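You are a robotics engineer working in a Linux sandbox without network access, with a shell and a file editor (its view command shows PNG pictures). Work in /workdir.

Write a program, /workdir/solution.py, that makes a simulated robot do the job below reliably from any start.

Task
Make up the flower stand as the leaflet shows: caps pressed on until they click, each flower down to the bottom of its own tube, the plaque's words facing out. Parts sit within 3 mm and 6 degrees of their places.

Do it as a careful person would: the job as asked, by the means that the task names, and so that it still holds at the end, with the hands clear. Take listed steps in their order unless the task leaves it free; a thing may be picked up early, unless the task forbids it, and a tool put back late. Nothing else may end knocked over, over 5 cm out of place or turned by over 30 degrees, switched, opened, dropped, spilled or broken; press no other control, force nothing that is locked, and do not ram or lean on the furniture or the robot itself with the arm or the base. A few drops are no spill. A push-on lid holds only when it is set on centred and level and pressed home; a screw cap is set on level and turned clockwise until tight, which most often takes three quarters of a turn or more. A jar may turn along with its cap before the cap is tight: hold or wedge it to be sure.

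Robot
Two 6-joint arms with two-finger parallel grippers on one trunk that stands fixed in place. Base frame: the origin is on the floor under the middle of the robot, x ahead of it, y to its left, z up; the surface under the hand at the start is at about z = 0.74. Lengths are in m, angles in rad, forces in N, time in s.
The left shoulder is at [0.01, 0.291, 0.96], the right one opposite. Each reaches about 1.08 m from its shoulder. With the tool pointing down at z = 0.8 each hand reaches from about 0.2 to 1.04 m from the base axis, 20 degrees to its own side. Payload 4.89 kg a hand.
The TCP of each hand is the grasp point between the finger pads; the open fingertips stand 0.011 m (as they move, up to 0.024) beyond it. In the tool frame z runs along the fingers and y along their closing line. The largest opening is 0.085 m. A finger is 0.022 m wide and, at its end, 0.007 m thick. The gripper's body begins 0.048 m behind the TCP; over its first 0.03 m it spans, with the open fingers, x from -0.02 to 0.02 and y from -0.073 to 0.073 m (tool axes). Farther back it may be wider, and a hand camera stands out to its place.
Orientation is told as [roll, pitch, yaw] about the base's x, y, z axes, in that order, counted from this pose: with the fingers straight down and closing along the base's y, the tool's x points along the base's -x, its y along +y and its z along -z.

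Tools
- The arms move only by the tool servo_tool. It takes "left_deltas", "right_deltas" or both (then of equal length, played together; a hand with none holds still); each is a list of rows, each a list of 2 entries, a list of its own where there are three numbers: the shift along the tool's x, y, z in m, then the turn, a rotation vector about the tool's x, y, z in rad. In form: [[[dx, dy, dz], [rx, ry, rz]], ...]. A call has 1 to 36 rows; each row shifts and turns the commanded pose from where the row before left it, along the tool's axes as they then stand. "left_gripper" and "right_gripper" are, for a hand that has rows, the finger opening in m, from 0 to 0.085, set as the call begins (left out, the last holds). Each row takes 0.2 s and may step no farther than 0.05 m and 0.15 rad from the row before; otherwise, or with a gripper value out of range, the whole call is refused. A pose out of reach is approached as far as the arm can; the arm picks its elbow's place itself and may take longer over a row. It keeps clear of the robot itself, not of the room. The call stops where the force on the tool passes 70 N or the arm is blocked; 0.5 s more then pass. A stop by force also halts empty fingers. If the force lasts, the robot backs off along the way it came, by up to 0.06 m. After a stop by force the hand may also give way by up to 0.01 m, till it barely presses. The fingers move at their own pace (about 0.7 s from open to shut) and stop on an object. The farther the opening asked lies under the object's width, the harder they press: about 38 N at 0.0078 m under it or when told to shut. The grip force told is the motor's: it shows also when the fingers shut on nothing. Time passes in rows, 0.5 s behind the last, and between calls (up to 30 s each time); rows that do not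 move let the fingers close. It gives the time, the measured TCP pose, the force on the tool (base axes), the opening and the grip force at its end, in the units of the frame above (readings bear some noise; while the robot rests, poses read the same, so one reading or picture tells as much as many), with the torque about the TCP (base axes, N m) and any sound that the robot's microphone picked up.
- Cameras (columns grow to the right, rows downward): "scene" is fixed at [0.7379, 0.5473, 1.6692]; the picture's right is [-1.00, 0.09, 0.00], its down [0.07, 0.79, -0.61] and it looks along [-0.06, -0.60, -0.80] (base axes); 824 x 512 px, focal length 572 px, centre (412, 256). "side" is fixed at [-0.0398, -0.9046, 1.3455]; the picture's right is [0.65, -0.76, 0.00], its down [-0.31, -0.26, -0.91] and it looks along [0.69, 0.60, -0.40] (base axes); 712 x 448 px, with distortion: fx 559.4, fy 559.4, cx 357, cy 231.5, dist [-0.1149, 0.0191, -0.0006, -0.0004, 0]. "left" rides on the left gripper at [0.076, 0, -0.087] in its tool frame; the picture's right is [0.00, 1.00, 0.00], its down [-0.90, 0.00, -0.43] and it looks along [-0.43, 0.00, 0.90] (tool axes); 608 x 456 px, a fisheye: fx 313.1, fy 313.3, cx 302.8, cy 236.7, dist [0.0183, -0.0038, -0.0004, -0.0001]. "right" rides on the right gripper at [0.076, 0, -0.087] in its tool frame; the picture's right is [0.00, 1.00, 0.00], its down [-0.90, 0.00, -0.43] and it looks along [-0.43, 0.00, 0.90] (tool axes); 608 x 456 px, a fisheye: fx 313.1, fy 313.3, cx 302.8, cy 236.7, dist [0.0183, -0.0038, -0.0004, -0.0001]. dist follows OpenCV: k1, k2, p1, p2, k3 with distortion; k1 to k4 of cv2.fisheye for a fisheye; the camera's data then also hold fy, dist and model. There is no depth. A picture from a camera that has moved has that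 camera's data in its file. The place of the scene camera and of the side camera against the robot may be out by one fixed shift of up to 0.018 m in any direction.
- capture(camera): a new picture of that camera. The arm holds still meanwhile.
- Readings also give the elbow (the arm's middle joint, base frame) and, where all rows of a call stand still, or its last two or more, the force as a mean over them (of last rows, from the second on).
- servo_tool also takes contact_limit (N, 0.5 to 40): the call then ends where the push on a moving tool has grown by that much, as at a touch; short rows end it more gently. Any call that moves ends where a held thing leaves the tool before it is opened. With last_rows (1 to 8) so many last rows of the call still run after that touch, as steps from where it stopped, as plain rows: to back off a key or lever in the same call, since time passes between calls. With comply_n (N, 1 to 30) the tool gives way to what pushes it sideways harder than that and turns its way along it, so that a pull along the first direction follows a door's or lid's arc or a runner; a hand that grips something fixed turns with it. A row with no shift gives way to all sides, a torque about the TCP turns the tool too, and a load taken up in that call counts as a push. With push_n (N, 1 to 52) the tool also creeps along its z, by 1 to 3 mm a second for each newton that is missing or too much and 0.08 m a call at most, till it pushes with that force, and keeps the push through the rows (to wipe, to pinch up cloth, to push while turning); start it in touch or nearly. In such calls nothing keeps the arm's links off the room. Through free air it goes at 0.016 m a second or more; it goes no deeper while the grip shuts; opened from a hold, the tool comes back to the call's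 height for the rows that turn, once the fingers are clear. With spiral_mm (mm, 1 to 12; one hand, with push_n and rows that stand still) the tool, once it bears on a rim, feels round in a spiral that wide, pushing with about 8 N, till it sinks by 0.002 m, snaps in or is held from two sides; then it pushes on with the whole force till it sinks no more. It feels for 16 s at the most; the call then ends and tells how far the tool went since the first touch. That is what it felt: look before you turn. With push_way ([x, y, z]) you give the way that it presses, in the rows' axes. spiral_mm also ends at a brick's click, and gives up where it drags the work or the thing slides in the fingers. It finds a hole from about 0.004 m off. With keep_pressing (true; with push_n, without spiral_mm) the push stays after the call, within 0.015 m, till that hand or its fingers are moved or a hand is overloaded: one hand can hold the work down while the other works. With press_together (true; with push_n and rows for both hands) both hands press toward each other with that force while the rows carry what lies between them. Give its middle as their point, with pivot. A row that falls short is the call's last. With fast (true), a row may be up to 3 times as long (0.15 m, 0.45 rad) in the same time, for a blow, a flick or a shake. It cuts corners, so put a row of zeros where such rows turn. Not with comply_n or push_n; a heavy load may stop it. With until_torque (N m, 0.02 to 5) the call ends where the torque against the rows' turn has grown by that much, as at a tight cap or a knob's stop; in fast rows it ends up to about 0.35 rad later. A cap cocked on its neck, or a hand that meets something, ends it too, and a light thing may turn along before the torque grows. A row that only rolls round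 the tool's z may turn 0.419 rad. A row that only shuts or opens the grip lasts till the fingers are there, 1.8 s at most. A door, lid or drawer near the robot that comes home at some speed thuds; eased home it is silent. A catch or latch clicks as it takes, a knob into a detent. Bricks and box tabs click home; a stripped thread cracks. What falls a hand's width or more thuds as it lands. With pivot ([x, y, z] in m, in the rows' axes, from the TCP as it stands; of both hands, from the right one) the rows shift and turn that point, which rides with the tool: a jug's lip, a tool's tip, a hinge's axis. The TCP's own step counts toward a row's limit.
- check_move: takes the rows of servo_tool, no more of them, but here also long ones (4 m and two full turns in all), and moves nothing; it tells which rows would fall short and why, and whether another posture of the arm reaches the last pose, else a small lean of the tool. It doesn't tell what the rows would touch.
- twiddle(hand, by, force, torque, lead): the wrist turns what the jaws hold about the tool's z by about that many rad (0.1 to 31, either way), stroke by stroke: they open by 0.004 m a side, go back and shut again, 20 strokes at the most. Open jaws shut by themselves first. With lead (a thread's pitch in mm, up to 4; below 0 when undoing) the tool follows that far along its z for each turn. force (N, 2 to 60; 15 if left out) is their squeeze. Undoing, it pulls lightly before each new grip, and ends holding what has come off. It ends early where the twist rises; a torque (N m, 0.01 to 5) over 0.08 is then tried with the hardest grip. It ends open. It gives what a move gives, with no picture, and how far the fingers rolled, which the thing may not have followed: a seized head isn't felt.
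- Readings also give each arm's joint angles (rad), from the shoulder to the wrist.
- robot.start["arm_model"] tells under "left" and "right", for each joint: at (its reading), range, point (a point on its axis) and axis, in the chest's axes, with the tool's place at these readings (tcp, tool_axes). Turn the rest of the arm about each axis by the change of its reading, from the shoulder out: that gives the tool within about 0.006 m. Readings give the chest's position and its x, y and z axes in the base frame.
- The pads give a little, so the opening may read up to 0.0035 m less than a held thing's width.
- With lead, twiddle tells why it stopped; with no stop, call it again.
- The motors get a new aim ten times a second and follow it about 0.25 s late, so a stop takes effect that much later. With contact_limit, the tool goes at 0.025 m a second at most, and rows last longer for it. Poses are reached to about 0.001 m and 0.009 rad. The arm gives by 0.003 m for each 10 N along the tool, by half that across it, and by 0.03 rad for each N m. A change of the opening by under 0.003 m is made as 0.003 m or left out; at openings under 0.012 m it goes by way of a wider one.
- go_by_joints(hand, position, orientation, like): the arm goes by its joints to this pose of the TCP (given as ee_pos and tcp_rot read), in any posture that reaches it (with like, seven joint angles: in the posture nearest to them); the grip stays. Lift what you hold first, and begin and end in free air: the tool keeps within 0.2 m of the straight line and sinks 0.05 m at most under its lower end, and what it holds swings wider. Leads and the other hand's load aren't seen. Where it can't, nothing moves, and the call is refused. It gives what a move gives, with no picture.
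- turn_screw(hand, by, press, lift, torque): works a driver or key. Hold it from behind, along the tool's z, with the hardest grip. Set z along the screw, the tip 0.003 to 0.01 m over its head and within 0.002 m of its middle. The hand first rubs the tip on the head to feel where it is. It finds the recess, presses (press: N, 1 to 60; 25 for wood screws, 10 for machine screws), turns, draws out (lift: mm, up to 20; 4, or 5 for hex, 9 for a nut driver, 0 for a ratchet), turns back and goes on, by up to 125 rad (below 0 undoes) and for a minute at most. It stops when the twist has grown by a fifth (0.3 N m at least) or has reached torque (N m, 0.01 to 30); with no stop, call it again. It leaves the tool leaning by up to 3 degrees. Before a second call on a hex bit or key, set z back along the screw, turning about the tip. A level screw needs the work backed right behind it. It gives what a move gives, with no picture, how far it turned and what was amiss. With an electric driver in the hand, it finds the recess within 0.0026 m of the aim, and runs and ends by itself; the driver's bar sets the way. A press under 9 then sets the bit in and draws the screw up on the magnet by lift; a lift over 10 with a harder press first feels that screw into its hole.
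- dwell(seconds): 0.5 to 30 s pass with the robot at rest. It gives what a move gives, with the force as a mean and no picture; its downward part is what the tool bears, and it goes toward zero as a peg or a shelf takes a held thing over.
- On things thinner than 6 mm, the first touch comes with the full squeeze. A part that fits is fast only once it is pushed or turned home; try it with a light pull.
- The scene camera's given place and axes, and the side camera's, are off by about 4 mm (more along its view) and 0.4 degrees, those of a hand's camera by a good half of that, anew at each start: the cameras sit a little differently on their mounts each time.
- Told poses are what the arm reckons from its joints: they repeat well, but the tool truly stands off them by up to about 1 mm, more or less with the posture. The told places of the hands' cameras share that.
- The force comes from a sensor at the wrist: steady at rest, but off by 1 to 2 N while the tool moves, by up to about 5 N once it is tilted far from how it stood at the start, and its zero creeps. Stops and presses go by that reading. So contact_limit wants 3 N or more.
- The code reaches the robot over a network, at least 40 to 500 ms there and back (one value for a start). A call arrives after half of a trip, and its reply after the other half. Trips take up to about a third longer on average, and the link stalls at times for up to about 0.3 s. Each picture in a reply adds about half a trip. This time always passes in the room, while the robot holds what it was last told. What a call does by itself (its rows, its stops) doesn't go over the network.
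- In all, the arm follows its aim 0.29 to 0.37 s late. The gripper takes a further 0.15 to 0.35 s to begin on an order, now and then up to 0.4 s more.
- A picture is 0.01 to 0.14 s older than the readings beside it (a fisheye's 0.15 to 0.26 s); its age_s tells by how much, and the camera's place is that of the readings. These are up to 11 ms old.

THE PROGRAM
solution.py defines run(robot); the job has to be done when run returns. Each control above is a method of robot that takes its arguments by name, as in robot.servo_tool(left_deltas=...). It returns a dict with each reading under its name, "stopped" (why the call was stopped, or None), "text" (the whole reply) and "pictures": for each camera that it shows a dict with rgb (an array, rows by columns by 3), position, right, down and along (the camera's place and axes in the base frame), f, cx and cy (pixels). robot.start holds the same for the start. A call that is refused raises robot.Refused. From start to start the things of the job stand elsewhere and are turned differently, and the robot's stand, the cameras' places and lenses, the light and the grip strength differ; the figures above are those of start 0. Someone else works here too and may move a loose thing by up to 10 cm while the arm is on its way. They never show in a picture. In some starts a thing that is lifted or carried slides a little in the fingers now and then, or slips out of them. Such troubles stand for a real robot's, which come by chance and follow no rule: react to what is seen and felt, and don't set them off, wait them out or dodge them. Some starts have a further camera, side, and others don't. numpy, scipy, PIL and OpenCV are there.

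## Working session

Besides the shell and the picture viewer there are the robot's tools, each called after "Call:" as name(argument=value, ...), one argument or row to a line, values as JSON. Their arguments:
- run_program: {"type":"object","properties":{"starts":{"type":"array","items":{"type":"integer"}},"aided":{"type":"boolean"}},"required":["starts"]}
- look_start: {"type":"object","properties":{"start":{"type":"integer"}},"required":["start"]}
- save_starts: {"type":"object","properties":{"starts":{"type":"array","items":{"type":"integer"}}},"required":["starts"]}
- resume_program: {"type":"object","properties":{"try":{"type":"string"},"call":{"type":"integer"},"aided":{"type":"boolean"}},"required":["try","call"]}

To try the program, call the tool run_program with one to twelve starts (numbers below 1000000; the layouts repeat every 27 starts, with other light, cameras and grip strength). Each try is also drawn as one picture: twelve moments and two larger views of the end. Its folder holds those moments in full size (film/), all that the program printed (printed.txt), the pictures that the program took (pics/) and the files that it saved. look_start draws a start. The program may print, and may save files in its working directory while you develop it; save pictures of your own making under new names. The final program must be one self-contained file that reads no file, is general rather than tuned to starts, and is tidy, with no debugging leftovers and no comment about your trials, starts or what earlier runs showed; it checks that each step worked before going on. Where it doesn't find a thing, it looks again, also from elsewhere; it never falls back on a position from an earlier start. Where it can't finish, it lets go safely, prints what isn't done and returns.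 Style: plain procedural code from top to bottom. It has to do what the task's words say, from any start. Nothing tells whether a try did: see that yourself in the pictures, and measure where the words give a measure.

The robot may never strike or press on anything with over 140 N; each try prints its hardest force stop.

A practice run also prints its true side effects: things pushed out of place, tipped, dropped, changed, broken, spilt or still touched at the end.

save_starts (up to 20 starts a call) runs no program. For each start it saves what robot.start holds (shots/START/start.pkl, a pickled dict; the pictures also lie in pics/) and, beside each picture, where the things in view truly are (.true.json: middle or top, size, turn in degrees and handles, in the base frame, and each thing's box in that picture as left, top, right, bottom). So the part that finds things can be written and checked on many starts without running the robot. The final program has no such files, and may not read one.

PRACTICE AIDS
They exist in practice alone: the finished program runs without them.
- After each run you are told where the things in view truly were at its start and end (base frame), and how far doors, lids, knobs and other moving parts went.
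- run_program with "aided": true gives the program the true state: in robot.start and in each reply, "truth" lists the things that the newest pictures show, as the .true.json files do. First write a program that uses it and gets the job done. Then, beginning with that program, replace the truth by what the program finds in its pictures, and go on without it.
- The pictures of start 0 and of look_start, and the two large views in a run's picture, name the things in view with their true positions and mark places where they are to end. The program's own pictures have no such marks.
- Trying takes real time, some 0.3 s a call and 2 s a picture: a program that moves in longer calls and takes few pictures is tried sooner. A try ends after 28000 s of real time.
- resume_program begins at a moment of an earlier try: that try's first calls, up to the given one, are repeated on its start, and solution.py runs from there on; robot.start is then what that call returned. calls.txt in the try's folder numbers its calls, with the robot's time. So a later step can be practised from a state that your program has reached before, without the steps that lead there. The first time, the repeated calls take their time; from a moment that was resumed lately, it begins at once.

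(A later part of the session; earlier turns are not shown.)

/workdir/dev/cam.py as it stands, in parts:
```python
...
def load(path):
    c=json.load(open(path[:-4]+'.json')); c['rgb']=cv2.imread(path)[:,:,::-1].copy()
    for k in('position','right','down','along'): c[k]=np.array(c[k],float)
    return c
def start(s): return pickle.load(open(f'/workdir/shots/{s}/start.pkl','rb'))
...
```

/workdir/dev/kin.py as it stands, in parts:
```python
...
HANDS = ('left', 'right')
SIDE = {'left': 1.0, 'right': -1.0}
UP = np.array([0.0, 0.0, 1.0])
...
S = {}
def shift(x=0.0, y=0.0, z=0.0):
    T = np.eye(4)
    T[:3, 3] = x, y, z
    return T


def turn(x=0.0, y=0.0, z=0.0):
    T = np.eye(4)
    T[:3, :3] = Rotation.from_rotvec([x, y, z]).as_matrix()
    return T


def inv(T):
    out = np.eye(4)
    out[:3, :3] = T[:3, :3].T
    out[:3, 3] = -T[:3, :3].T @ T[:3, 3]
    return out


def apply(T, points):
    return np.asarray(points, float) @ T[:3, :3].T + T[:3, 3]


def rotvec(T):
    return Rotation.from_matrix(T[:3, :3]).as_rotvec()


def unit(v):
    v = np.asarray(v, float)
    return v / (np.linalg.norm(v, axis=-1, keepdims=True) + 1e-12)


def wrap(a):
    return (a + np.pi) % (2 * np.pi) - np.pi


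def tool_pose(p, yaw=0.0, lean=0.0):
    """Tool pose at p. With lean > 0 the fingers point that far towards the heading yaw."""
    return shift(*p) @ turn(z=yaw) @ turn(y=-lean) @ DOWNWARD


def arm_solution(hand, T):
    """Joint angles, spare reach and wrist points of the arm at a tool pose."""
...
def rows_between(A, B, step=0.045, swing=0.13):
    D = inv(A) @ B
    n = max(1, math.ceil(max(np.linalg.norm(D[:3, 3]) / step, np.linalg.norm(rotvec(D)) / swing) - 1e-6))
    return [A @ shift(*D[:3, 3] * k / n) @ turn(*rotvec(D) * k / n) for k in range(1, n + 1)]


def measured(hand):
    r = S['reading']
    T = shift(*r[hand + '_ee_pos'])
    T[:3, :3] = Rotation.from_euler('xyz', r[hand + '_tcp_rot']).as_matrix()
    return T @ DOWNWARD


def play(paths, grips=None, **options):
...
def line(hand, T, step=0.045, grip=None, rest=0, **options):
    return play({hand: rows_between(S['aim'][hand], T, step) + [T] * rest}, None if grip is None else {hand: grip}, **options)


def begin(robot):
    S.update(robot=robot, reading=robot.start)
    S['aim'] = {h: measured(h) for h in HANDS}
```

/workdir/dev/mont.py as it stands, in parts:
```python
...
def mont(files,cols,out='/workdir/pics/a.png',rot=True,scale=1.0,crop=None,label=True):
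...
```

View /workdir/pics/a.png

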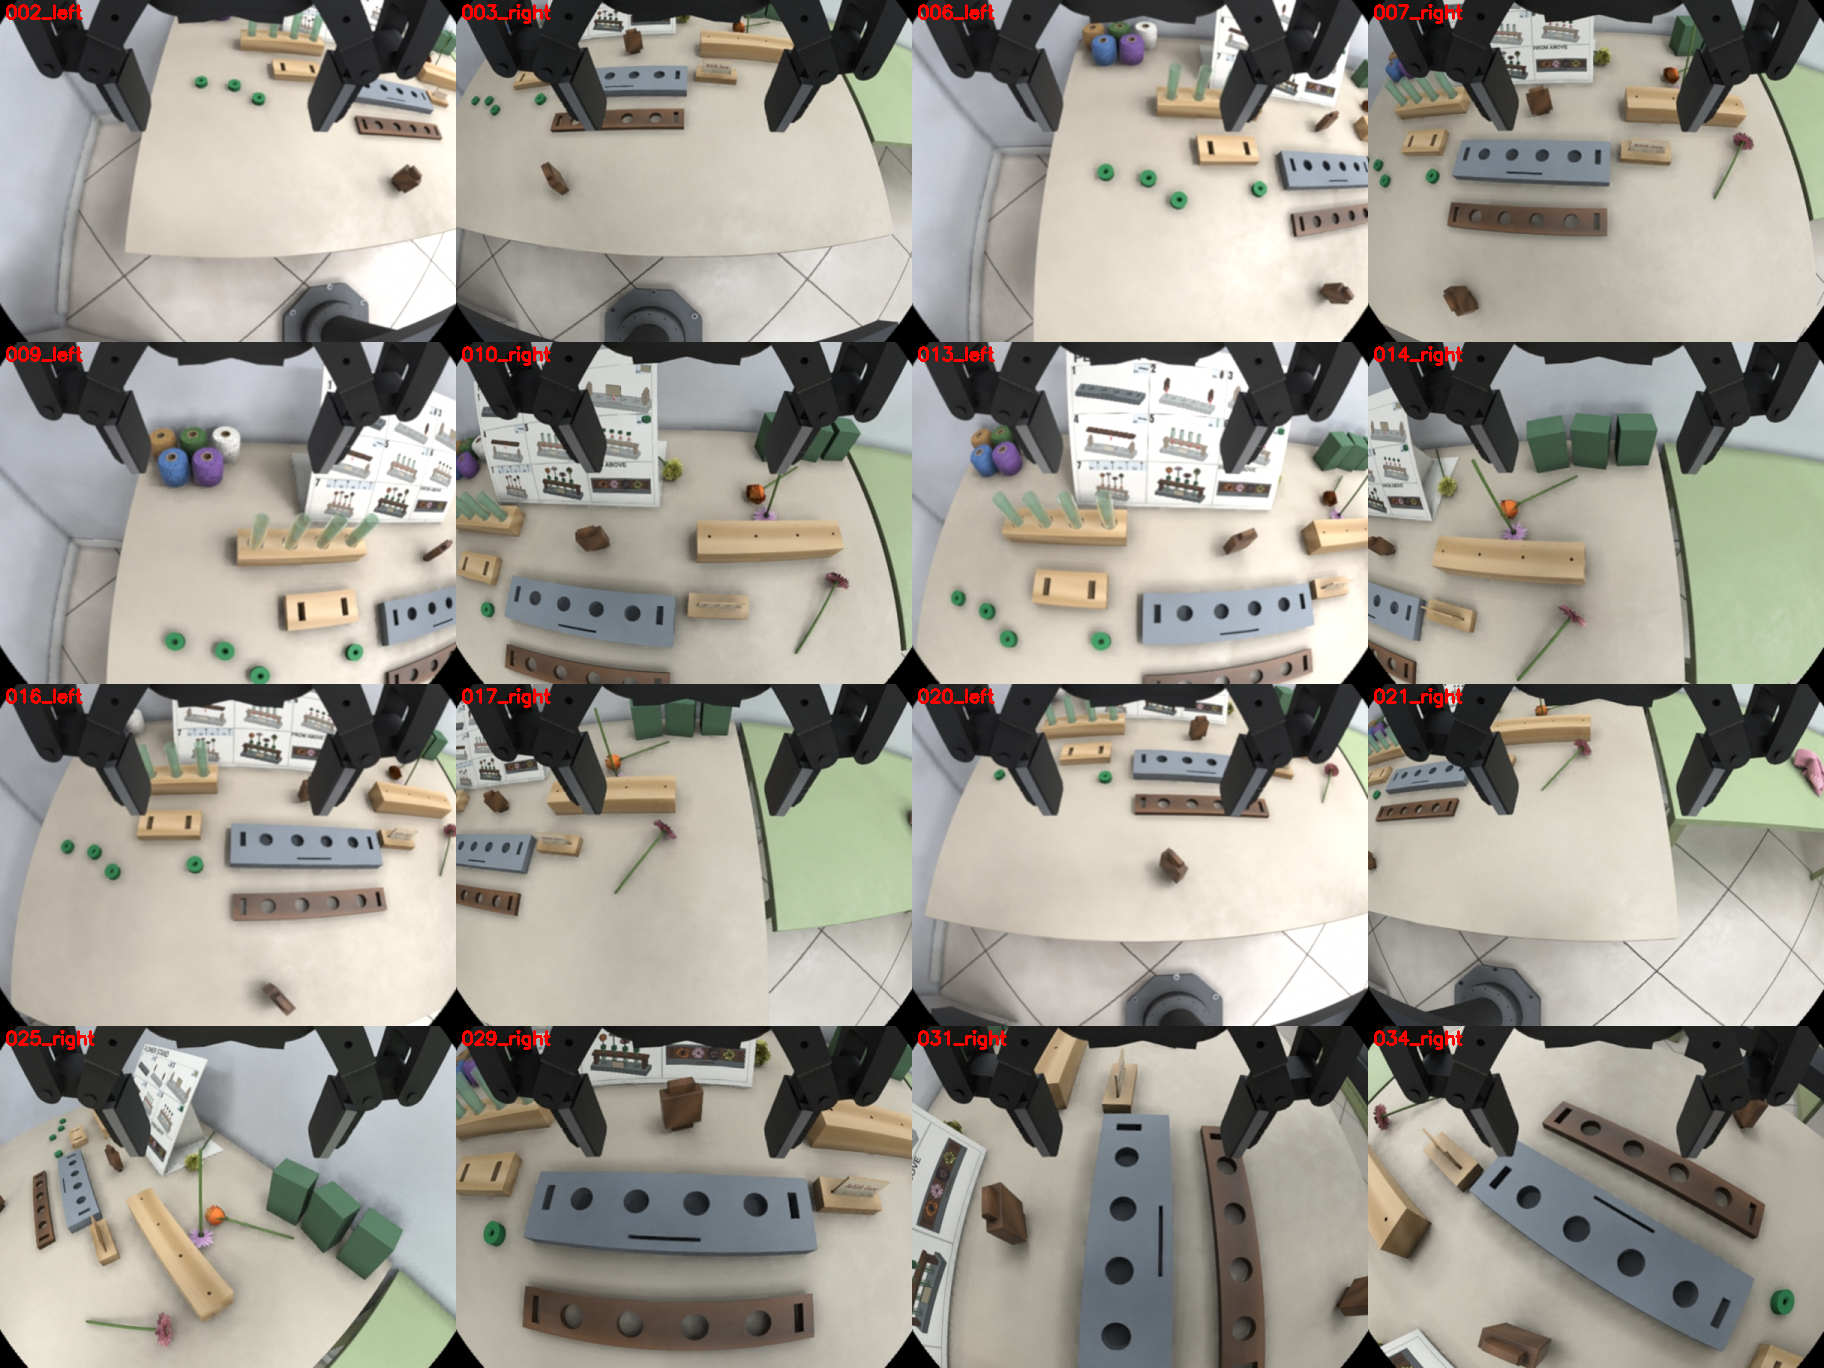

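```bash
cd /workdir; cat > dev/fit.py <<'E'
from kin import *
from scipy.optimize import least_squares
MOUNT = np.array([[0, -0.9028, -0.43, 0.0757], [1, 0, 0, 0], [0, -0.43, 0.9028, -0.0875], [0, 0, 0, 1.0]])

def small(v): return shift(*v[:3]) @ turn(*v[3:6])

def lens(c, p):
    r = np.hypot(p[..., 0], p[..., 1]) + 1e-12
    t = np.arctan2(r, p[..., 2]); k = c['dist']; t2 = t * t
    s = t * (1 + t2 * (k[0] + t2 * (k[1] + t2 * (k[2] + t2 * k[3])))) / r
    return np.stack([c['cx'] + c['f'] * p[..., 0] * s, c['cy'] + c['fy'] * p[..., 1] * s], -1)

def told(c):
    C = shift(*c['position']); U,_,V=np.linalg.svd(np.array([c['right'], c['down'], c['along']]).T); C[:3, :3] = U@V
    return C

def ring(x, y, z, r, n=28):
    a = np.arange(n) * 2 * np.pi / n
    out = np.stack([np.cos(a), np.sin(a), 0 * a], 1)
    return np.hstack([[x, y, z] + r * out, np.cross(UP, out), out])

def seg(a, b, out, n):
    a, b = np.array(a, float), np.array(b, float)
    t = np.linspace(0.12, 0.88, n)[:, None]
    return np.hstack([a + t * (b - a), np.tile(unit(b - a), (n, 1)), np.tile(out, (n, 1))])

def oblong(x, y, z, w, h, pitch=0.003):
    c = [(x - w / 2, y - h / 2, z), (x + w / 2, y - h / 2, z), (x + w / 2, y + h / 2, z), (x - w / 2, y + h / 2, z)]
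    outs = [(0, -1, 0), (1, 0, 0), (0, 1, 0), (-1, 0, 0)]
    return np.vstack([seg(c[i], c[(i + 1) % 4], outs[i], max(2, int((w, h)[i % 2] / pitch))) for i in range(4)])

def sample(img, uv):
    sh=uv.shape[:-1]; uv = uv.reshape(-1,uv.shape[-2],2).astype(np.float32)
    return ndimage.map_coordinates(img,[uv[...,1],uv[...,0]],order=1,mode='nearest').reshape(sh)

def find_edges(c, img, T, model, reach):
    p = apply(T, model[:, :3]); uv = lens(c, p)
    t = unit(lens(c, p + 1e-4 * model[:, 3:6] @ T[:3, :3].T) - uv)
    n = np.stack([t[:, 1], -t[:, 0]], 1)
    o = lens(c, p + 1e-4 * model[:, 6:9] @ T[:3, :3].T) - uv
    n *= np.sign(np.sum(n * o, 1))[:, None]
    s = np.arange(-reach - 1.5, reach + 1.6, 0.25)
    prof = sum(sample(img, uv[:, None] + s[None, :, None] * n[:, None] + k * t[:, None]) for k in (-1, 0, 1)) / 3
    g = ndimage.gaussian_filter1d(prof, 3, axis=1, order=1)[:, 5:-5] * 4; s = s[5:-5]
    i = np.clip(g.argmax(1), 1, len(s) - 2); k = np.arange(len(i))
    a, b, d = g[k, i - 1], g[k, i], g[k, i + 1]
    off = s[i] + 0.25 * np.clip(0.5 * (a - d) / np.minimum(a - 2 * b + d, -1e-9), -1, 1)
    ok = (b > 2) & (b >= a) & (b >= d) & (uv[:,0]>8)&(uv[:,0]<600)&(uv[:,1]>8)&(uv[:,1]<448)&((uv[:,1]<275)|(abs(uv[:,0]-304)<95))
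    return ok, uv + off[:, None] * n, n
E
cat > dev/cal1.py <<'E'
import sys; sys.path.insert(0,'/workdir/dev'); from fit import *
import pickle,glob
np.set_printoptions(suppress=True,precision=2,linewidth=200)
def getlog(run):
    LOG,tr=pickle.load(open(run+'/log.pkl','rb'))
    f=[x for x in sorted(glob.glob(run+'/pics/*.png')) if '/000' not in x]
    for l,x in zip(LOG,f): l['cam']['rgb']=cv2.imread(x)[:,:,::-1].copy()
    return LOG,tr
def basemodel(d):
    return np.vstack([ring(k*d[0],0.008,0,d[1]) for k in(-1.5,-.5,.5,1.5)]+[oblong(s*d[2],0.008,0,d[3],d[4]) for s in(-1,1)]+[oblong(0,d[5],0,d[6],d[7])])
D0=np.array([0.062,0.0133,0.137,0.0107,0.0306,-0.030,0.071,0.0038])
if __name__=='__main__':
 for run in sys.argv[1:]:
  LOG,tr=getlog(run); b=[t for t in tr if 'base' in t['name']][0]
  for h in HANDS:
   V=[l for l in LOG if l['hand']==h and l['tag']!='survey']
   B0=shift(b['centre'][0],b['centre'][1],0.764)@turn(z=np.radians(b['yaw']))
   for src in('cam','tcp'):
    def chain(x,l,i):
        T=told(l['cam'])@inv(MOUNT) if src=='cam' else l['tcp']
        return inv(T@small(x[:6])@MOUNT)@B0@small(x[6:12])
    x=np.zeros(12); M=basemodel(D0)
    for reach in(8,4,2):
        obs=[find_edges(l['cam'],l['cam']['rgb'].astype(np.float32).mean(2),chain(x,l,i),M,reach) for i,l in enumerate(V)]
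        def res(x): return np.concatenate([np.sum((lens(l['cam'],apply(chain(x,l,i),M[o[0],:3]))-o[1][o[0]])*o[2][o[0]],1) for i,(l,o) in enumerate(zip(V,obs))])
        r=least_squares(res,x,loss='soft_l1',f_scale=0.3,x_scale=0.001); x=r.x
    print(run[-8:],h,src,'mount',x[:6]*1e3,'base',x[6:]*1e3,'med',np.median(abs(r.fun)).round(3),len(r.fun))
    if src=='cam':
      for i,(l,o) in enumerate(zip(V,obs)):
        def res(y): return np.sum((lens(l['cam'],apply(chain(x,l,i)@small(y),M[o[0],:3]))-o[1][o[0]])*o[2][o[0]],1)
        r=least_squares(lambda y:res([y[0],y[1],y[2],0,0,y[3]]),np.zeros(4),loss='soft_l1',f_scale=0.3,x_scale=0.001)
        print('    view',r.x*1e3,np.median(abs(r.fun)).round(3),o[0].sum())
      def res(d): return np.concatenate([np.sum((lens(l['cam'],apply(chain(x,l,i),basemodel2(d)[o[0],:3]))-o[1][o[0]])*o[2][o[0]],1) for i,(l,o) in enumerate(zip(V,obs))])
      J=[(basemodel(D0+np.eye(8)[k]*1e-6)-M)/1e-6 for k in range(8)]
      basemodel2=lambda d:M+sum(J[k]*d[k] for k in range(8))
      print('    dims',(D0+least_squares(res,np.zeros(8),loss='soft_l1',f_scale=0.3,x_scale=0.001).x)*1e3)
E
python3 dev/cal1.py runs/007_start0 runs/007_start11
```

```text
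7_start0 left cam mount [-0.41  0.8   1.46 -3.9   0.15 -0.76] base [-0.95 -0.1   0.57 -4.65 -0.43  6.31] med 0.125 1255
    view [-0.13  0.06  0.07  0.45] 0.082 214
    view [ 0.01 -0.06  0.26 -0.88] 0.109 188
    view [ 0.    0.1   0.22 -0.55] 0.082 211
    view [ 0.05  0.01 -0.24 -0.13] 0.119 214
    view [ 0.03 -0.03 -0.08  0.31] 0.087 214
    view [ 0.2   0.06 -0.1   0.79] 0.084 214
    dims [ 62.    13.32 137.01  10.75  30.67 -30.01  70.84   3.68]
7_start0 left tcp mount [-0.11  0.46  2.16 -5.86 -2.98 -5.19] base [-0.43  0.48 -0.05 -0.93  0.06 11.52] med 0.154 1255
7_start0 right cam mount [-1.14  0.25  1.09 -1.15 -4.79 -0.11] base [ 0.6   0.33  0.75 -3.44  0.11  6.66] med 0.114 1258
    view [ 0.01  0.05  0.02 -0.05] 0.079 214
    view [-0.05 -0.04  0.18 -0.33] 0.095 188
    view [ 0.02 -0.08 -0.19  0.78] 0.092 214
    view [ 0.09  0.04 -0.16 -0.81] 0.124 214
    view [-0.27  0.04 -0.09  0.35] 0.081 214
    view [ 0.11  0.05 -0.06 -0.33] 0.075 214
    dims [ 61.98  13.32 136.94  10.66  30.64 -30.01  70.8    3.72]
7_start0 right tcp mount [-1.48  0.32  1.85 -0.58 -2.71 -4.59] base [-0.73  0.53 -0.13 -1.04  0.51 12.27] med 0.119 1258
_start11 left cam mount [-2.72  0.71  2.28  4.01 -6.69 -0.66] base [ 1.2   0.38 -0.2  -7.14 -1.45 -6.08] med 0.188 1258
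    view [-0.    0.2   0.14  0.2 ] 0.175 214
    view [-0.03 -0.09 -0.21 -0.48] 0.125 188
    view [0.1  0.12 0.07 0.02] 0.188 214
    view [-0.08 -0.21  0.04 -0.76] 0.169 214
    view [-0.14 -0.   -0.03 -0.05] 0.163 214
    view [ 0.11  0.03 -0.04  0.46] 0.147 214
    dims [ 62.    13.19 137.09  10.4   30.55 -30.03  70.66   3.44]
_start11 left tcp mount [-2.77  0.65  1.37  3.15 -7.21  3.35] base [ 0.54  0.35  0.76 -2.81 -0.34 -9.8 ] med 0.179 1258
_start11 right cam mount [-3.11  0.87  3.45  4.32 -0.25 -5.02] base [-0.55  0.43 -0.01 -1.83  0.12 -7.26] med 0.126 1258
    view [-0.3  -0.17  0.14 -0.01] 0.081 214
    view [ 0.09  0.07 -0.18 -0.82] 0.092 188
    view [-0.02 -0.05  0.11  0.12] 0.115 214
    view [ 0.06  0.06  0.2  -0.54] 0.09 214
    view [ 0.08  0.06 -0.09  0.4 ] 0.081 214
    view [ 0.08  0.05 -0.07  0.43] 0.076 214
    dims [ 62.    13.29 137.04  10.63  30.6  -30.01  70.81   3.69]
_start11 right tcp mount [-3.27  0.78  3.29  4.38 -0.07 -5.57] base [ 0.28  0.35  0.24  0.15  0.49 -7.17] med 0.14 1258
```

```bash
cd /workdir; cat > dev/exp1.py <<'E'
def sweep(hand, A, B):
    ra, rb = arm_solution(hand, A)[0][5], arm_solution(hand, B)[0][5]
    axis = np.cross(A[:3, 2], B[:3, 2]); ang = math.atan2(np.linalg.norm(axis), A[:3, 2] @ B[:3, 2])
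    dist = np.linalg.norm(B[:3, 3] - A[:3, 3])
    n = max(1, math.ceil(max(dist / 0.04, (ang + abs(rb - ra) + 2.5 * dist) / 0.13)))
    path = []
    for k in range(1, n + 1):
        T = turn(*unit(axis) * ang * k / n) @ A
        T[:3, 3] = A[:3, 3] + (B[:3, 3] - A[:3, 3]) * k / n
        T = T @ turn(z=wrap(ra + (rb - ra) * k / n - arm_solution(hand, T)[0][5]))
        path += rows_between(path[-1] if path else A, T, 0.048, 0.145)
    return path
def at_z(T, z): return shift(z=z - T[2, 3]) @ T
def travel(h, T, z=0.98, grip=None):
    A = S['aim'][h]
    play({h: rows_between(A, at_z(A, z)) + sweep(h, at_z(A, z), at_z(T, z)) + rows_between(at_z(T, z), T) + [T]}, None if grip is None else {h: grip})
    D = inv(measured(h)) @ T
    if np.linalg.norm(D[:3, 3]) > 0.002 or np.linalg.norm(rotvec(D)) > 0.02: print('short', D[:3, 3], rotvec(D))
def rep(tag, h):
    r = S['reading']; extra = [l for l in r['text'].split('\n') if not l.startswith(('left', 'right', 'chest', 'time'))]
    print(tag, r['time'], r[h + '_ee_pos'], r[h + '_force'], r[h + '_moment'], r[h + '_gripper_width'], r[h + '_gripper_force'], extra)
def grip(h, w): play({h: [S['aim'][h]]}, {h: w})
def snap(h):
    r = S['robot'].capture(camera=h); c = r['pictures'][h]; c['gray'] = c['rgb'].astype(np.float32).mean(2); return c
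BM = np.vstack([ring(k * 0.062, 0.008, 0, 0.0133) for k in (-1.5, -.5, .5, 1.5)] + [oblong(s * 0.137, 0.008, 0, 0.0107, 0.0307) for s in (-1, 1)] + [oblong(0, -0.03, 0, 0.0708, 0.0037)])
def calibrate(h, B0):
    V = []
    for yaw in (-1.5, 0, 1.5):
        travel(h, tool_pose(B0[:3, 3] + [0, 0, 0.15], yaw), 0.98 if not V else 0.914); V.append(snap(h))
    chain = lambda x, c: inv(told(c) @ inv(MOUNT) @ small(x[:6]) @ MOUNT) @ B0 @ small([x[6], x[7], 0, 0, 0, x[8]])
    x = np.zeros(9)
    for reach in (8, 4, 2):
        obs = [find_edges(c, c['gray'], chain(x, c), BM, reach) for c in V]
        res = lambda x: np.concatenate([np.sum((lens(c, apply(chain(x, c), BM[o[0], :3])) - o[1][o[0]]) * o[2][o[0]], 1) for c, o in zip(V, obs)] + [[x[5] * 1000]])
        x = least_squares(res, x, loss='soft_l1', f_scale=0.3, x_scale=0.001).x
    off = (told(V[-1]) @ inv(MOUNT))[:3, 3] - measured(h)[:3, 3]
    print('cal', h, (x * 1e3).round(2), off)
    return shift(*-off) @ B0 @ small([x[6], x[7], 0, 0, 0, x[8]])
def pick(h, T, opening, close):
    travel(h, shift(z=0.05) @ T, grip=opening); line(h, T, 0.02, rest=1); grip(h, close); rep('gripped', h)
def put(h, T, above, spiral=3, push=10, opening=0.04):
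    travel(h, shift(z=above) @ T); snap(h)
    line(h, shift(z=-0.006) @ T, 0.004, contact_limit=4); rep('contact', h)
    if measured(h)[2, 3] > T[2, 3] + 0.005:
        play({h: [S['aim'][h]] * 2}, push_n=push, spiral_mm=spiral); rep('spiral', h); S['aim'][h] = measured(h)
        line(h, at_z(S['aim'][h], T[2, 3] - 0.006), 0.004, contact_limit=4); rep('contact2', h)
    S['aim'][h] = measured(h)
    if opening: grip(h, opening); line(h, shift(z=0.04) @ S['aim'][h]); snap(h)
def near(yaw, period, to=0.0): return to + (yaw - to + period / 2) % period - period / 2
def run(robot):
    begin(robot); tr = robot.start['truth']
    get = lambda n: [(np.array(t['centre']), math.radians(t['yaw'])) for t in tr if n in t['name']]
    p, yaw = get('base')[0]; B0 = shift(p[0], p[1], 0.764) @ turn(z=yaw); by = yaw + np.pi / 2
    park = lambda h: travel(h, tool_pose((0.35, 0.52 * SIDE[h], 1.05)), 1.05)
    park('right'); BL = calibrate('left', B0); by = rotvec(BL)[2] + np.pi / 2
    h = 'left'
    for (p, yaw), s in zip(get('post'), (-1, 1)):
        pick(h, tool_pose((p[0], p[1], 0.795), near(yaw + np.pi / 2, np.pi)), 0.05, 0.0)
        put(h, tool_pose(apply(BL, [0.137 * s, 0.008, 0.039]), by), 0.025)
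    park('left'); h = 'right'; BR = calibrate(h, B0); by = rotvec(BR)[2] + np.pi / 2
    p, yaw = get('plaque')[0]
    pick(h, tool_pose((p[0], p[1], 0.802), yaw), 0.03, 0.0)
    put(h, tool_pose(apply(BR, [0, -0.03, 0.044]), by - np.pi / 2), 0.025, opening=0.02)
    p, yaw = get('rail')[0]
    pick(h, tool_pose((p[0], p[1], 0.7645), near(yaw, np.pi, -np.pi / 2) ), 0.07, 0.0) if 0 else pick(h, tool_pose((p[0], p[1], 0.7645), near(yaw, np.pi, -np.pi / 2)), 0.07, 0.0)
    put(h, tool_pose(apply(BR, [0, 0.008, 0.052 + 0.0245]), by - np.pi / 2), 0.025, opening=0.06)
    park('right'); h = 'left'; by = rotvec(BL)[2] + np.pi / 2
    for (p, yaw), k in zip(get('water'), (-1.5, -.5, .5, 1.5)):
        pick(h, tool_pose((p[0], p[1], 0.855), yaw), 0.045, 0.0)
        put(h, tool_pose(apply(BL, [0.062 * k, 0.008, 0.107 - 0.012]), by - np.pi / 2), 0.09, opening=0.04)
    for (p, yaw), k in zip(get('cap'), (-1.5, -.5, .5, 1.5)):
        pick(h, tool_pose((p[0], p[1], 0.7655), 0), 0.05, 0.0)
        T = tool_pose(apply(BL, [0.062 * k, 0.008, 0.115 - 0.012 + 0.0255 - 0.008]), by - np.pi / 2)
        travel(h, shift(z=0.025) @ T); snap(h)
        line(h, shift(z=-0.01) @ T, 0.004, contact_limit=4); rep('contact', h); S['aim'][h] = measured(h)
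        for f in (10, 20, 30, 40, 50):
            play({h: [S['aim'][h]] * 4}, push_n=f); rep('push%d' % f, h); S['aim'][h] = measured(h)
            if 'click' in S['reading']['text']: break
        grip(h, 0.05); line(h, shift(z=0.04) @ S['aim'][h]); snap(h)
    park('left'); travel('right', tool_pose(B0[:3, 3] + [-0.1, 0, 0.16], 0, 0.6)); snap('right')
E
(cat dev/kin.py; tail -n +2 dev/fit.py; cat dev/exp1.py) > solution.py; cd dev; python3 - <<'E'
exec(open('../solution.py').read())
p=sweep('left',tool_pose((0.5,0.3,1),0.3),tool_pose((0.6,0.1,1),-1.5,0.3)); print(len(p)); print((inv(p[-1])@tool_pose((0.6,0.1,1),-1.5,0.3)).round(3))
E
```

```text
19
[[ 1.  0. -0.  0.]
 [-0.  1. -0.  0.]
 [ 0.  0.  1.  0.]
 [ 0.  0.  0.  1.]]
```

Call:
run_program(
  starts=[1],
  aided=true,
)

```text
start 1: the program ran to its end; ended at 397 s after 145 calls; force stops 1, the hardest at 70 N; side effects: none; picture: runs/008_start1/film.png
truly, at the start (base frame, m): slate stand base middle [0.62, -0.053, 0.752], turned -87.0 degrees; stand post middle [0.693, 0.451, 0.78], turned -114.0 degrees; stand post middle [0.351, 0.169, 0.78], turned 3.0 degrees; top rail middle [0.509, 0.01, 0.746], turned -96.0 degrees; water tube middle [0.744, 0.383, 0.805], turned -87.0 degrees; short rose middle [0.469, -0.274, 0.752], turned 167.0 degrees; water tube middle [0.747, 0.323, 0.805], turned -87.0 degrees; short daisy middle [0.849, -0.434, 0.754], turned 180.0 degrees; water tube middle [0.751, 0.263, 0.805], turned -87.0 degrees; short gerbera middle [0.682, -0.548, 0.755], turned -24.0 degrees; water tube middle [0.754, 0.204, 0.805], turned -87.0 degrees; short carnation middle [0.617, -0.471, 0.754], turned 177.0 degrees; gift plaque middle [0.595, -0.29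, 0.772], turned -83.0 degrees; tube cap middle [0.664, 0.36, 0.747], turned 157.0 degrees; tube cap middle [0.526, 0.214, 0.747], turned -156.0 degrees; tube cap middle [0.429, 0.064, 0.747], turned 3.0 degrees
truly, at the end (base frame, m): slate stand base middle [0.62, -0.053, 0.752], turned -87.0 degrees; stand post middle [0.684, 0.11, 0.749], turned -58.0 degrees; stand post middle [0.635, -0.186, 0.791], turned 93.0 degrees; top rail middle [0.628, -0.048, 0.798], turned -87.0 degrees; water tube middle [0.478, 0.118, 0.752], turned 158.0 degrees; short rose middle [0.469, -0.274, 0.752], turned 167.0 degrees; water tube middle [0.627, -0.009, 0.816], turned -106.0 degrees; short daisy middle [0.849, -0.434, 0.754], turned 180.0 degrees; water tube middle [0.633, -0.044, 0.846], turned -54.0 degrees; short gerbera middle [0.682, -0.548, 0.755], turned -24.0 degrees; water tube middle [0.633, -0.138, 0.818], turned -68.0 degrees; short carnation middle [0.617, -0.471, 0.754], turned 177.0 degrees; gift plaque middle [0.59, -0.057, 0.782], turned -87.0 degrees; tube cap middle [0.626, 0.044, 0.794], turned 60.0 degrees; tube cap middle [0.639, -0.025, 0.89], turned 137.0 degrees; tube cap middle [0.631, -0.092, 0.829], turned -87.0 degrees
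ed pose now lies on the row's line, as far along as the tool got
contact 338.0 [0.6282, -0.0217, 0.9149] [-0.1, -0.6, 2.3] [0.0, 0.02, 0.02] 0.0179 31.4 ['stops so far: 1, the hardest at 70 N', "stopped in row 3 (left hand): the force on the tool changed by as much as was asked; the commanded pose now lies on the row's line, as far along as the tool got"]
push10 339.8 [0.6279, -0.0218, 0.9144] [0.1, 2.5, 10.3] [0.15, 0.05, 0.0] 0.0179 31.6 ['stops so far: 1, the hardest at 70 N']
push20 341.5 [0.6286, -0.0217, 0.9127] [-0.1, 0.6, 17.3] [0.21, 0.03, -0.01] 0.0176 31.8 ['stops so far: 1, the hardest at 70 N']
push30 343.2 [0.629, -0.024, 0.9119] [0.5, -1.8, 29.3] [0.2, 0.11, -0.01] 0.0179 31.8 ['stops so far: 1, the hardest at 70 N']
push40 345.0 [0.6291, -0.0243, 0.9107] [-0.4, -3.0, 37.6] [0.29, 0.11, -0.02] 0.0193 31.6 ['stops so far: 1, the hardest at 70 N']
push50 346.7 [0.6293, -0.0232, 0.8916] [-1.1, 1.2, 33.0] [0.01, 0.05, 0.04] 0.03 32.2 ['stops so far: 1, the hardest at 70 N']
short [-0.0018649  -0.0024053  -0.01353649] [ 6.99994167e-03 -9.99995917e-03 -3.50000000e-05]
gripped 361.2 [0.4276, 0.0654, 0.7647] [-3.8, 1.9, 34.2] [0.05, -0.07, 0.01] 0.0188 30.7 ['stops so far: 1, the hardest at 70 N']
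short [-0.00130868  0.0015045  -0.01668703] [-0.00899725 -0.00500488 -0.0010696 ]
stopped stopped in row 9 (left hand): the force on the tool changed by as much as was asked; the commanded pose now lies on the row's line, as far along as the tool got
contact 370.4 [0.6277, -0.0822, 0.8633] [0.0, -1.3, 0.3] [0.05, -0.01, 0.01] 0.0179 28.3 ['stops so far: 1, the hardest at 70 N', "stopped in row 9 (left hand): the force on the tool changed by as much as was asked; the commanded pose now lies on the row's line, as far along as the tool got"]
push10 372.1 [0.6282, -0.0829, 0.8624] [-0.5, -1.4, 9.0] [0.07, 0.02, 0.01] 0.0179 28.0 ['stops so far: 1, the hardest at 70 N']
push20 373.9 [0.6282, -0.0827, 0.8553] [0.3, -1.5, 8.1] [0.03, -0.01, 0.0] 0.0179 27.5 ['stops so far: 1, the hardest at 70 N']
push30 375.6 [0.6295, -0.0845, 0.8495] [1.8, -5.1, 22.6] [0.22, -0.14, -0.04] 0.0185 28.7 ['stops so far: 1, the hardest at 70 N']
push40 377.4 [0.6295, -0.0856, 0.8465] [-0.7, -5.4, 37.4] [0.3, -0.06, -0.01] 0.0193 30.6 ['stops so far: 1, the hardest at 70 N']
push50 379.2 [0.6297, -0.086, 0.8448] [-0.5, -5.9, 46.8] [0.42, -0.1, -0.06] 0.0196 31.5 ['stops so far: 1, the hardest at 70 N']
short [ 0.00288233 -0.00362224 -0.01824586] [ 0.00397377 -0.02600396  0.00194788]
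```

```bash
cd /workdir; grep -v '^stopped stopped in row .* the force on the tool changed' runs/008_start1/printed.txt | sed "s/the force on the tool changed by as much as was asked; the commanded pose now lies on the row's line, as far along as the tool got/TOUCH/; s/'stops so far: 1, the hardest at 70 N'//" | cut -c1-330 | head -48;  python3 -c "
import sys; sys.path.insert(0,'dev'); from mont import *
f=[x for x in sorted(glob.glob('runs/008_start1/pics/*.png')) if '/000' not in x]
mont(f[3:7]+f[10:18],4,scale=0.75)"
```

```text
cal left [-2.37 -1.51 -2.67  0.01 -0.75 -0.    0.25  0.09 -2.47] [-8.17449441e-05 -1.97557332e-04 -2.66060471e-04]
gripped 30.6 [0.6931, 0.4508, 0.7946] [-0.2, 0.3, 0.1] [-0.05, -0.02, 0.01] 0.0179 31.5 []
stopped stopped in row 22 (left hand): the held thing left the tool; the commanded pose is now the measured one
short [ 0.00015209 -0.00089269  0.14863506] [ 7.33265338e-06 -2.99999403e-03 -4.88843192e-03]
contact 46.8 [0.6213, 0.0848, 0.7967] [0.0, -0.1, 0.4] [0.0, -0.01, 0.01] 0.0 23.1 []
gripped 59.5 [0.3508, 0.1692, 0.795] [0.0, 0.1, 0.4] [-0.01, 0.01, 0.0] 0.0179 31.8 []
contact 69.9 [0.6347, -0.1896, 0.808] [-0.6, -0.6, 1.4] [-0.04, 0.02, 0.01] 0.0179 32.0 ["stopped in row 7 (left hand): TOUCH"]
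short [-0.00052289  0.00148009  0.0046039 ] [ 0.00399399 -0.00400599  0.00299199]
cal right [ 0.41  1.01  0.37 -3.09  0.56  0.    0.8  -1.46 -7.32] [-3.52816110e-04 -8.42907939e-04  9.17334007e-05]
gripped 108.5 [0.5951, -0.2897, 0.8017] [0.0, -0.1, 1.1] [0.0, -0.01, 0.0] 0.0028 27.3 []
contact 115.3 [0.5892, -0.0538, 0.8196] [0.2, 0.1, 0.6] [0.0, 0.0, 0.0] 0.0028 26.9 ["stopped in row 6 (right hand): TOUCH"]
stopped stopped in row 2 (right hand): it sank and bears again, or is held from two sides; the commanded pose is now the measured one
spiral 127.3 [0.5897, -0.0579, 0.8128] [0.5, -0.6, 1.5] [0.03, 0.02, -0.03] 0.0028 27.0 ['the right tool went since the first touch: [0.0002, -0.0037, -0.0068]', 'stopped in row 2 (right hand): it sank and bears again, or is held from two sides; the commanded pose is now the measured one']
contact2 128.6 [0.5898, -0.058, 0.8126] [0.0, -0.2, 0.6] [-0.04, -0.04, -0.01] 0.0028 27.3 ["stopped in row 3 (right hand): TOUCH"]
gripped 139.2 [0.509, 0.0101, 0.7638] [0.2, 0.0, 0.2] [0.13, 0.0, 0.06] 0.0479 32.1 []
contact 146.1 [0.6268, -0.0532, 0.8347] [0.0, -0.1, 2.2] [-0.33, -0.06, 0.01] 0.0479 31.7 []
short [ 0.0012024   0.00122487 -0.00389152] [ 6.99999767e-03  7.00000000e-06 -1.99999183e-03]
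short [-0.00042111  0.00028722  0.00249803] [-0.00400343 -0.00199312  0.00344044]
gripped 166.8 [0.7434, 0.3843, 0.8575] [0.0, 0.5, 0.4] [-0.07, -0.02, 0.0] 0.0241 31.7 []
contact 175.9 [0.6236, 0.0407, 0.8878] [0.2, 0.1, 1.0] [-0.05, -0.01, 0.03] 0.0241 31.9 ["stopped in row 18 (left hand): TOUCH"]
spiral 193.4 [0.6253, 0.0412, 0.8857] [-2.7, -0.2, 8.8] [-0.02, 0.32, 0.06] 0.0241 31.8 ['the left tool went since the first touch: [0.0015, 0.0004, -0.0019]']
contact2 194.7 [0.6258, 0.0412, 0.8855] [-0.6, -0.9, 0.9] [-0.05, 0.03, 0.0] 0.0241 32.1 ["stopped in row 3 (left hand): TOUCH"]
short [ 0.00111758 -0.00255088 -0.00020989] [ 0.00299342  0.00200984 -0.00656054]
gripped 205.2 [0.7497, 0.3221, 0.8541] [-0.1, -0.3, 0.1] [0.05, 0.03, 0.0] 0.0241 32.0 []
contact 212.9 [0.6256, -0.0213, 0.9132] [-0.6, 0.1, 1.6] [-0.02, -0.06, 0.02] 0.0241 31.2 ["stopped in row 11 (left hand): TOUCH"]
stopped stopped in row 2 (left hand): it sank and bears again, or is held from two sides; the commanded pose is now the measured one
spiral 225.3 [0.621, -0.0166, 0.9063] [0.2, -0.1, -0.3] [0.04, 0.03, -0.01] 0.0241 31.9 ['the left tool went since the first touch: [-0.0048, 0.0049, -0.0066]', 'stopped in row 2 (left hand): it sank and bears again, or is held from two sides; the commanded pose is now the measured one']
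contact2 226.6 [0.621, -0.0165, 0.9046] [-0.1, -0.1, -0.1] [0.04, 0.01, -0.02] 0.0241 31.8 ["stopped in row 3 (left hand): TOUCH"]
gripped 237.4 [0.7515, 0.2626, 0.855] [0.2, 0.4, 0.5] [-0.05, 0.03, 0.01] 0.0241 32.1 []
contact 244.3 [0.6296, -0.0839, 0.9272] [-0.4, 0.6, 0.3] [-0.06, -0.05, 0.01] 0.0241 31.3 ["stopped in row 8 (left hand): TOUCH"]
stopped stopped in row 2 (left hand): it sank and bears again, or is held from two sides; the commanded pose is now the measured one
spiral 249.9 [0.6307, -0.0831, 0.9147] [-0.7, 2.0, 2.5] [0.15, 0.03, -0.01] 0.0241 31.6 ['the left tool went since the first touch: [0.0008, 0.0011, -0.0119]', 'stopped in row 2 (left hand): it sank and bears again, or is held from two sides; the commanded pose is now the measured one']
contact2 251.2 [0.631, -0.0832, 0.9147] [-0.1, 1.9, 2.4] [0.17, -0.04, 0.0] 0.0241 32.0 ["stopped in row 3 (left hand): TOUCH"]
gripped 261.4 [0.7541, 0.2034, 0.8535] [-0.4, -0.1, 0.3] [0.0, -0.02, -0.03] 0.0241 32.1 []
contact 268.1 [0.6328, -0.1465, 0.9293] [-0.4, 0.4, 1.4] [-0.02, -0.05, -0.03] 0.0241 31.8 ["stopped in row 7 (left hand): TOUCH"]
spiral 285.6 [0.6304, -0.1448, 0.9281] [1.1, 0.3, 5.4] [0.04, -0.08, 0.01] 0.0241 31.5 ['the left tool went since the first touch: [-0.0025, 0.0018, -0.0012]']
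contact2 286.8 [0.6305, -0.1447, 0.9281] [0.3, 0.4, 0.4] [0.01, 0.02, 0.0] 0.0241 31.9 ["stopped in row 2 (left hand): TOUCH"]
short [ 2.40192200e-03 -1.77806211e-05 -4.90361680e-04] [-0.00198599 -0.00400698 -0.00699599]
gripped 298.8 [0.6661, 0.3598, 0.7651] [-0.5, 0.5, 0.2] [-0.05, -0.03, 0.0] 0.0185 31.6 []
contact 307.2 [0.6243, 0.0404, 0.8741] [0.1, 0.0, 0.2] [0.01, 0.03, 0.02] 0.0185 32.1 []
push10 308.9 [0.6241, 0.041, 0.8577] [0.1, -0.4, -0.3] [0.05, 0.0, 0.0] 0.0185 31.8 []
push20 310.7 [0.6242, 0.0407, 0.8341] [0.2, 0.1, 0.3] [-0.02, 0.04, 0.01] 0.0185 31.3 []
push30 312.4 [0.6245, 0.0409, 0.814] [-0.3, 2.9, 8.7] [-0.02, -0.12, 0.05] 0.0185 31.7 []
push40 314.1 [0.6246, 0.041, 0.8132] [-9.4, 8.0, 38.7] [-0.25, -0.3, 0.04] 0.0179 32.2 []
push50 315.8 [0.6248, 0.041, 0.8129] [-12.5, 10.1, 50.2] [-0.33, -0.32, 0.2] 0.0179 31.6 []
short [ 5.29139375e-04  4.21199019e-05 -1.73942013e-02] [ 0.01406602 -0.01895062 -0.00713268]
stopped stopped in row 1 (left hand): the force on the tool passed its limit at 70 N (the readings are from after the stop); the commanded pose is now the measured one
gripped 330.8 [0.5264, 0.2097, 0.7646] [-2.9, 0.5, 5.4] [0.03, 0.03, -0.01] 0.0185 31.8 [, 'stopped in row 1 (left hand): the force on the tool passed its limit at 70 N (the readings are from after the stop); the commanded pose is now the measured one']
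```

View /workdir/pics/a.png

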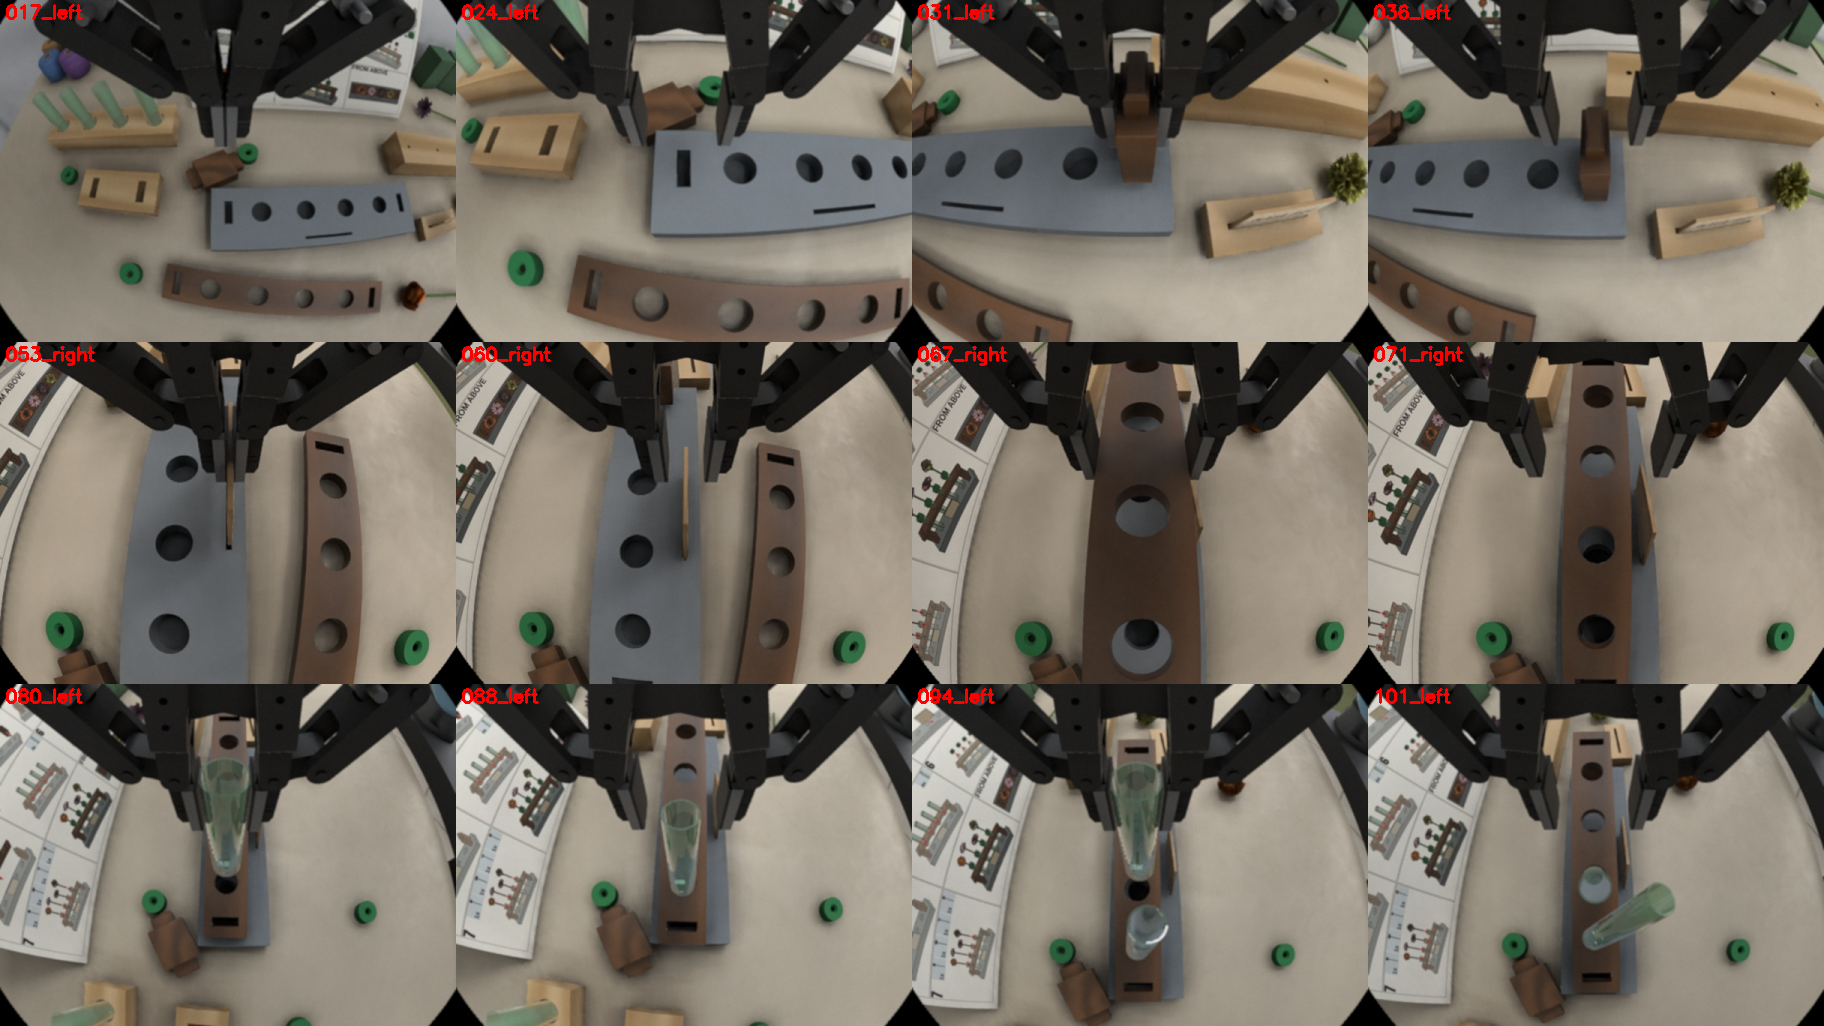

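```bash
cd /workdir; cat > dev/exp2.py <<'E'
def err(h):
    M=measured(h); A=S['aim'][h]
    return np.r_[(M[:3,3]-A[:3,3])*1e3, rotvec(M@inv(A))*1e3]
def run(robot):
    begin(robot); rng=np.random.default_rng(0); h='left'; np.set_printoptions(precision=1,suppress=True,linewidth=200)
    P=np.array([0.68,0.05,0.95])
    for i in range(7):
        T=tool_pose(P+rng.uniform(-0.04,0.04,3),rng.uniform(-0.4,0.4),rng.uniform(0,0.2))
        line(h,T); a=err(h); line(h,T); b=err(h); line(h,T,rest=5); c=err(h)
        print('A',a,b,c)
        T=shift(*rng.uniform(-0.001,0.001,2),-0.012)@T
        line(h,T,0.003,contact_limit=4); a=err(h); line(h,T,rest=3); print('  slow',a,err(h))
        T=shift(*rng.uniform(-0.001,0.001,2),-0.012)@T
        line(h,T); a=err(h); line(h,T,rest=3); print('  one',a,err(h))
        play({h:[T@shift(0.003,0.003,-0.004)@turn(0.02,0.02,0.02)]*2+[T]*3}); a=err(h); line(h,T,rest=3); print('  detour',a,err(h))
E
(cat dev/kin.py; cat dev/exp2.py) > solution.py
```

```text
(no output)
```

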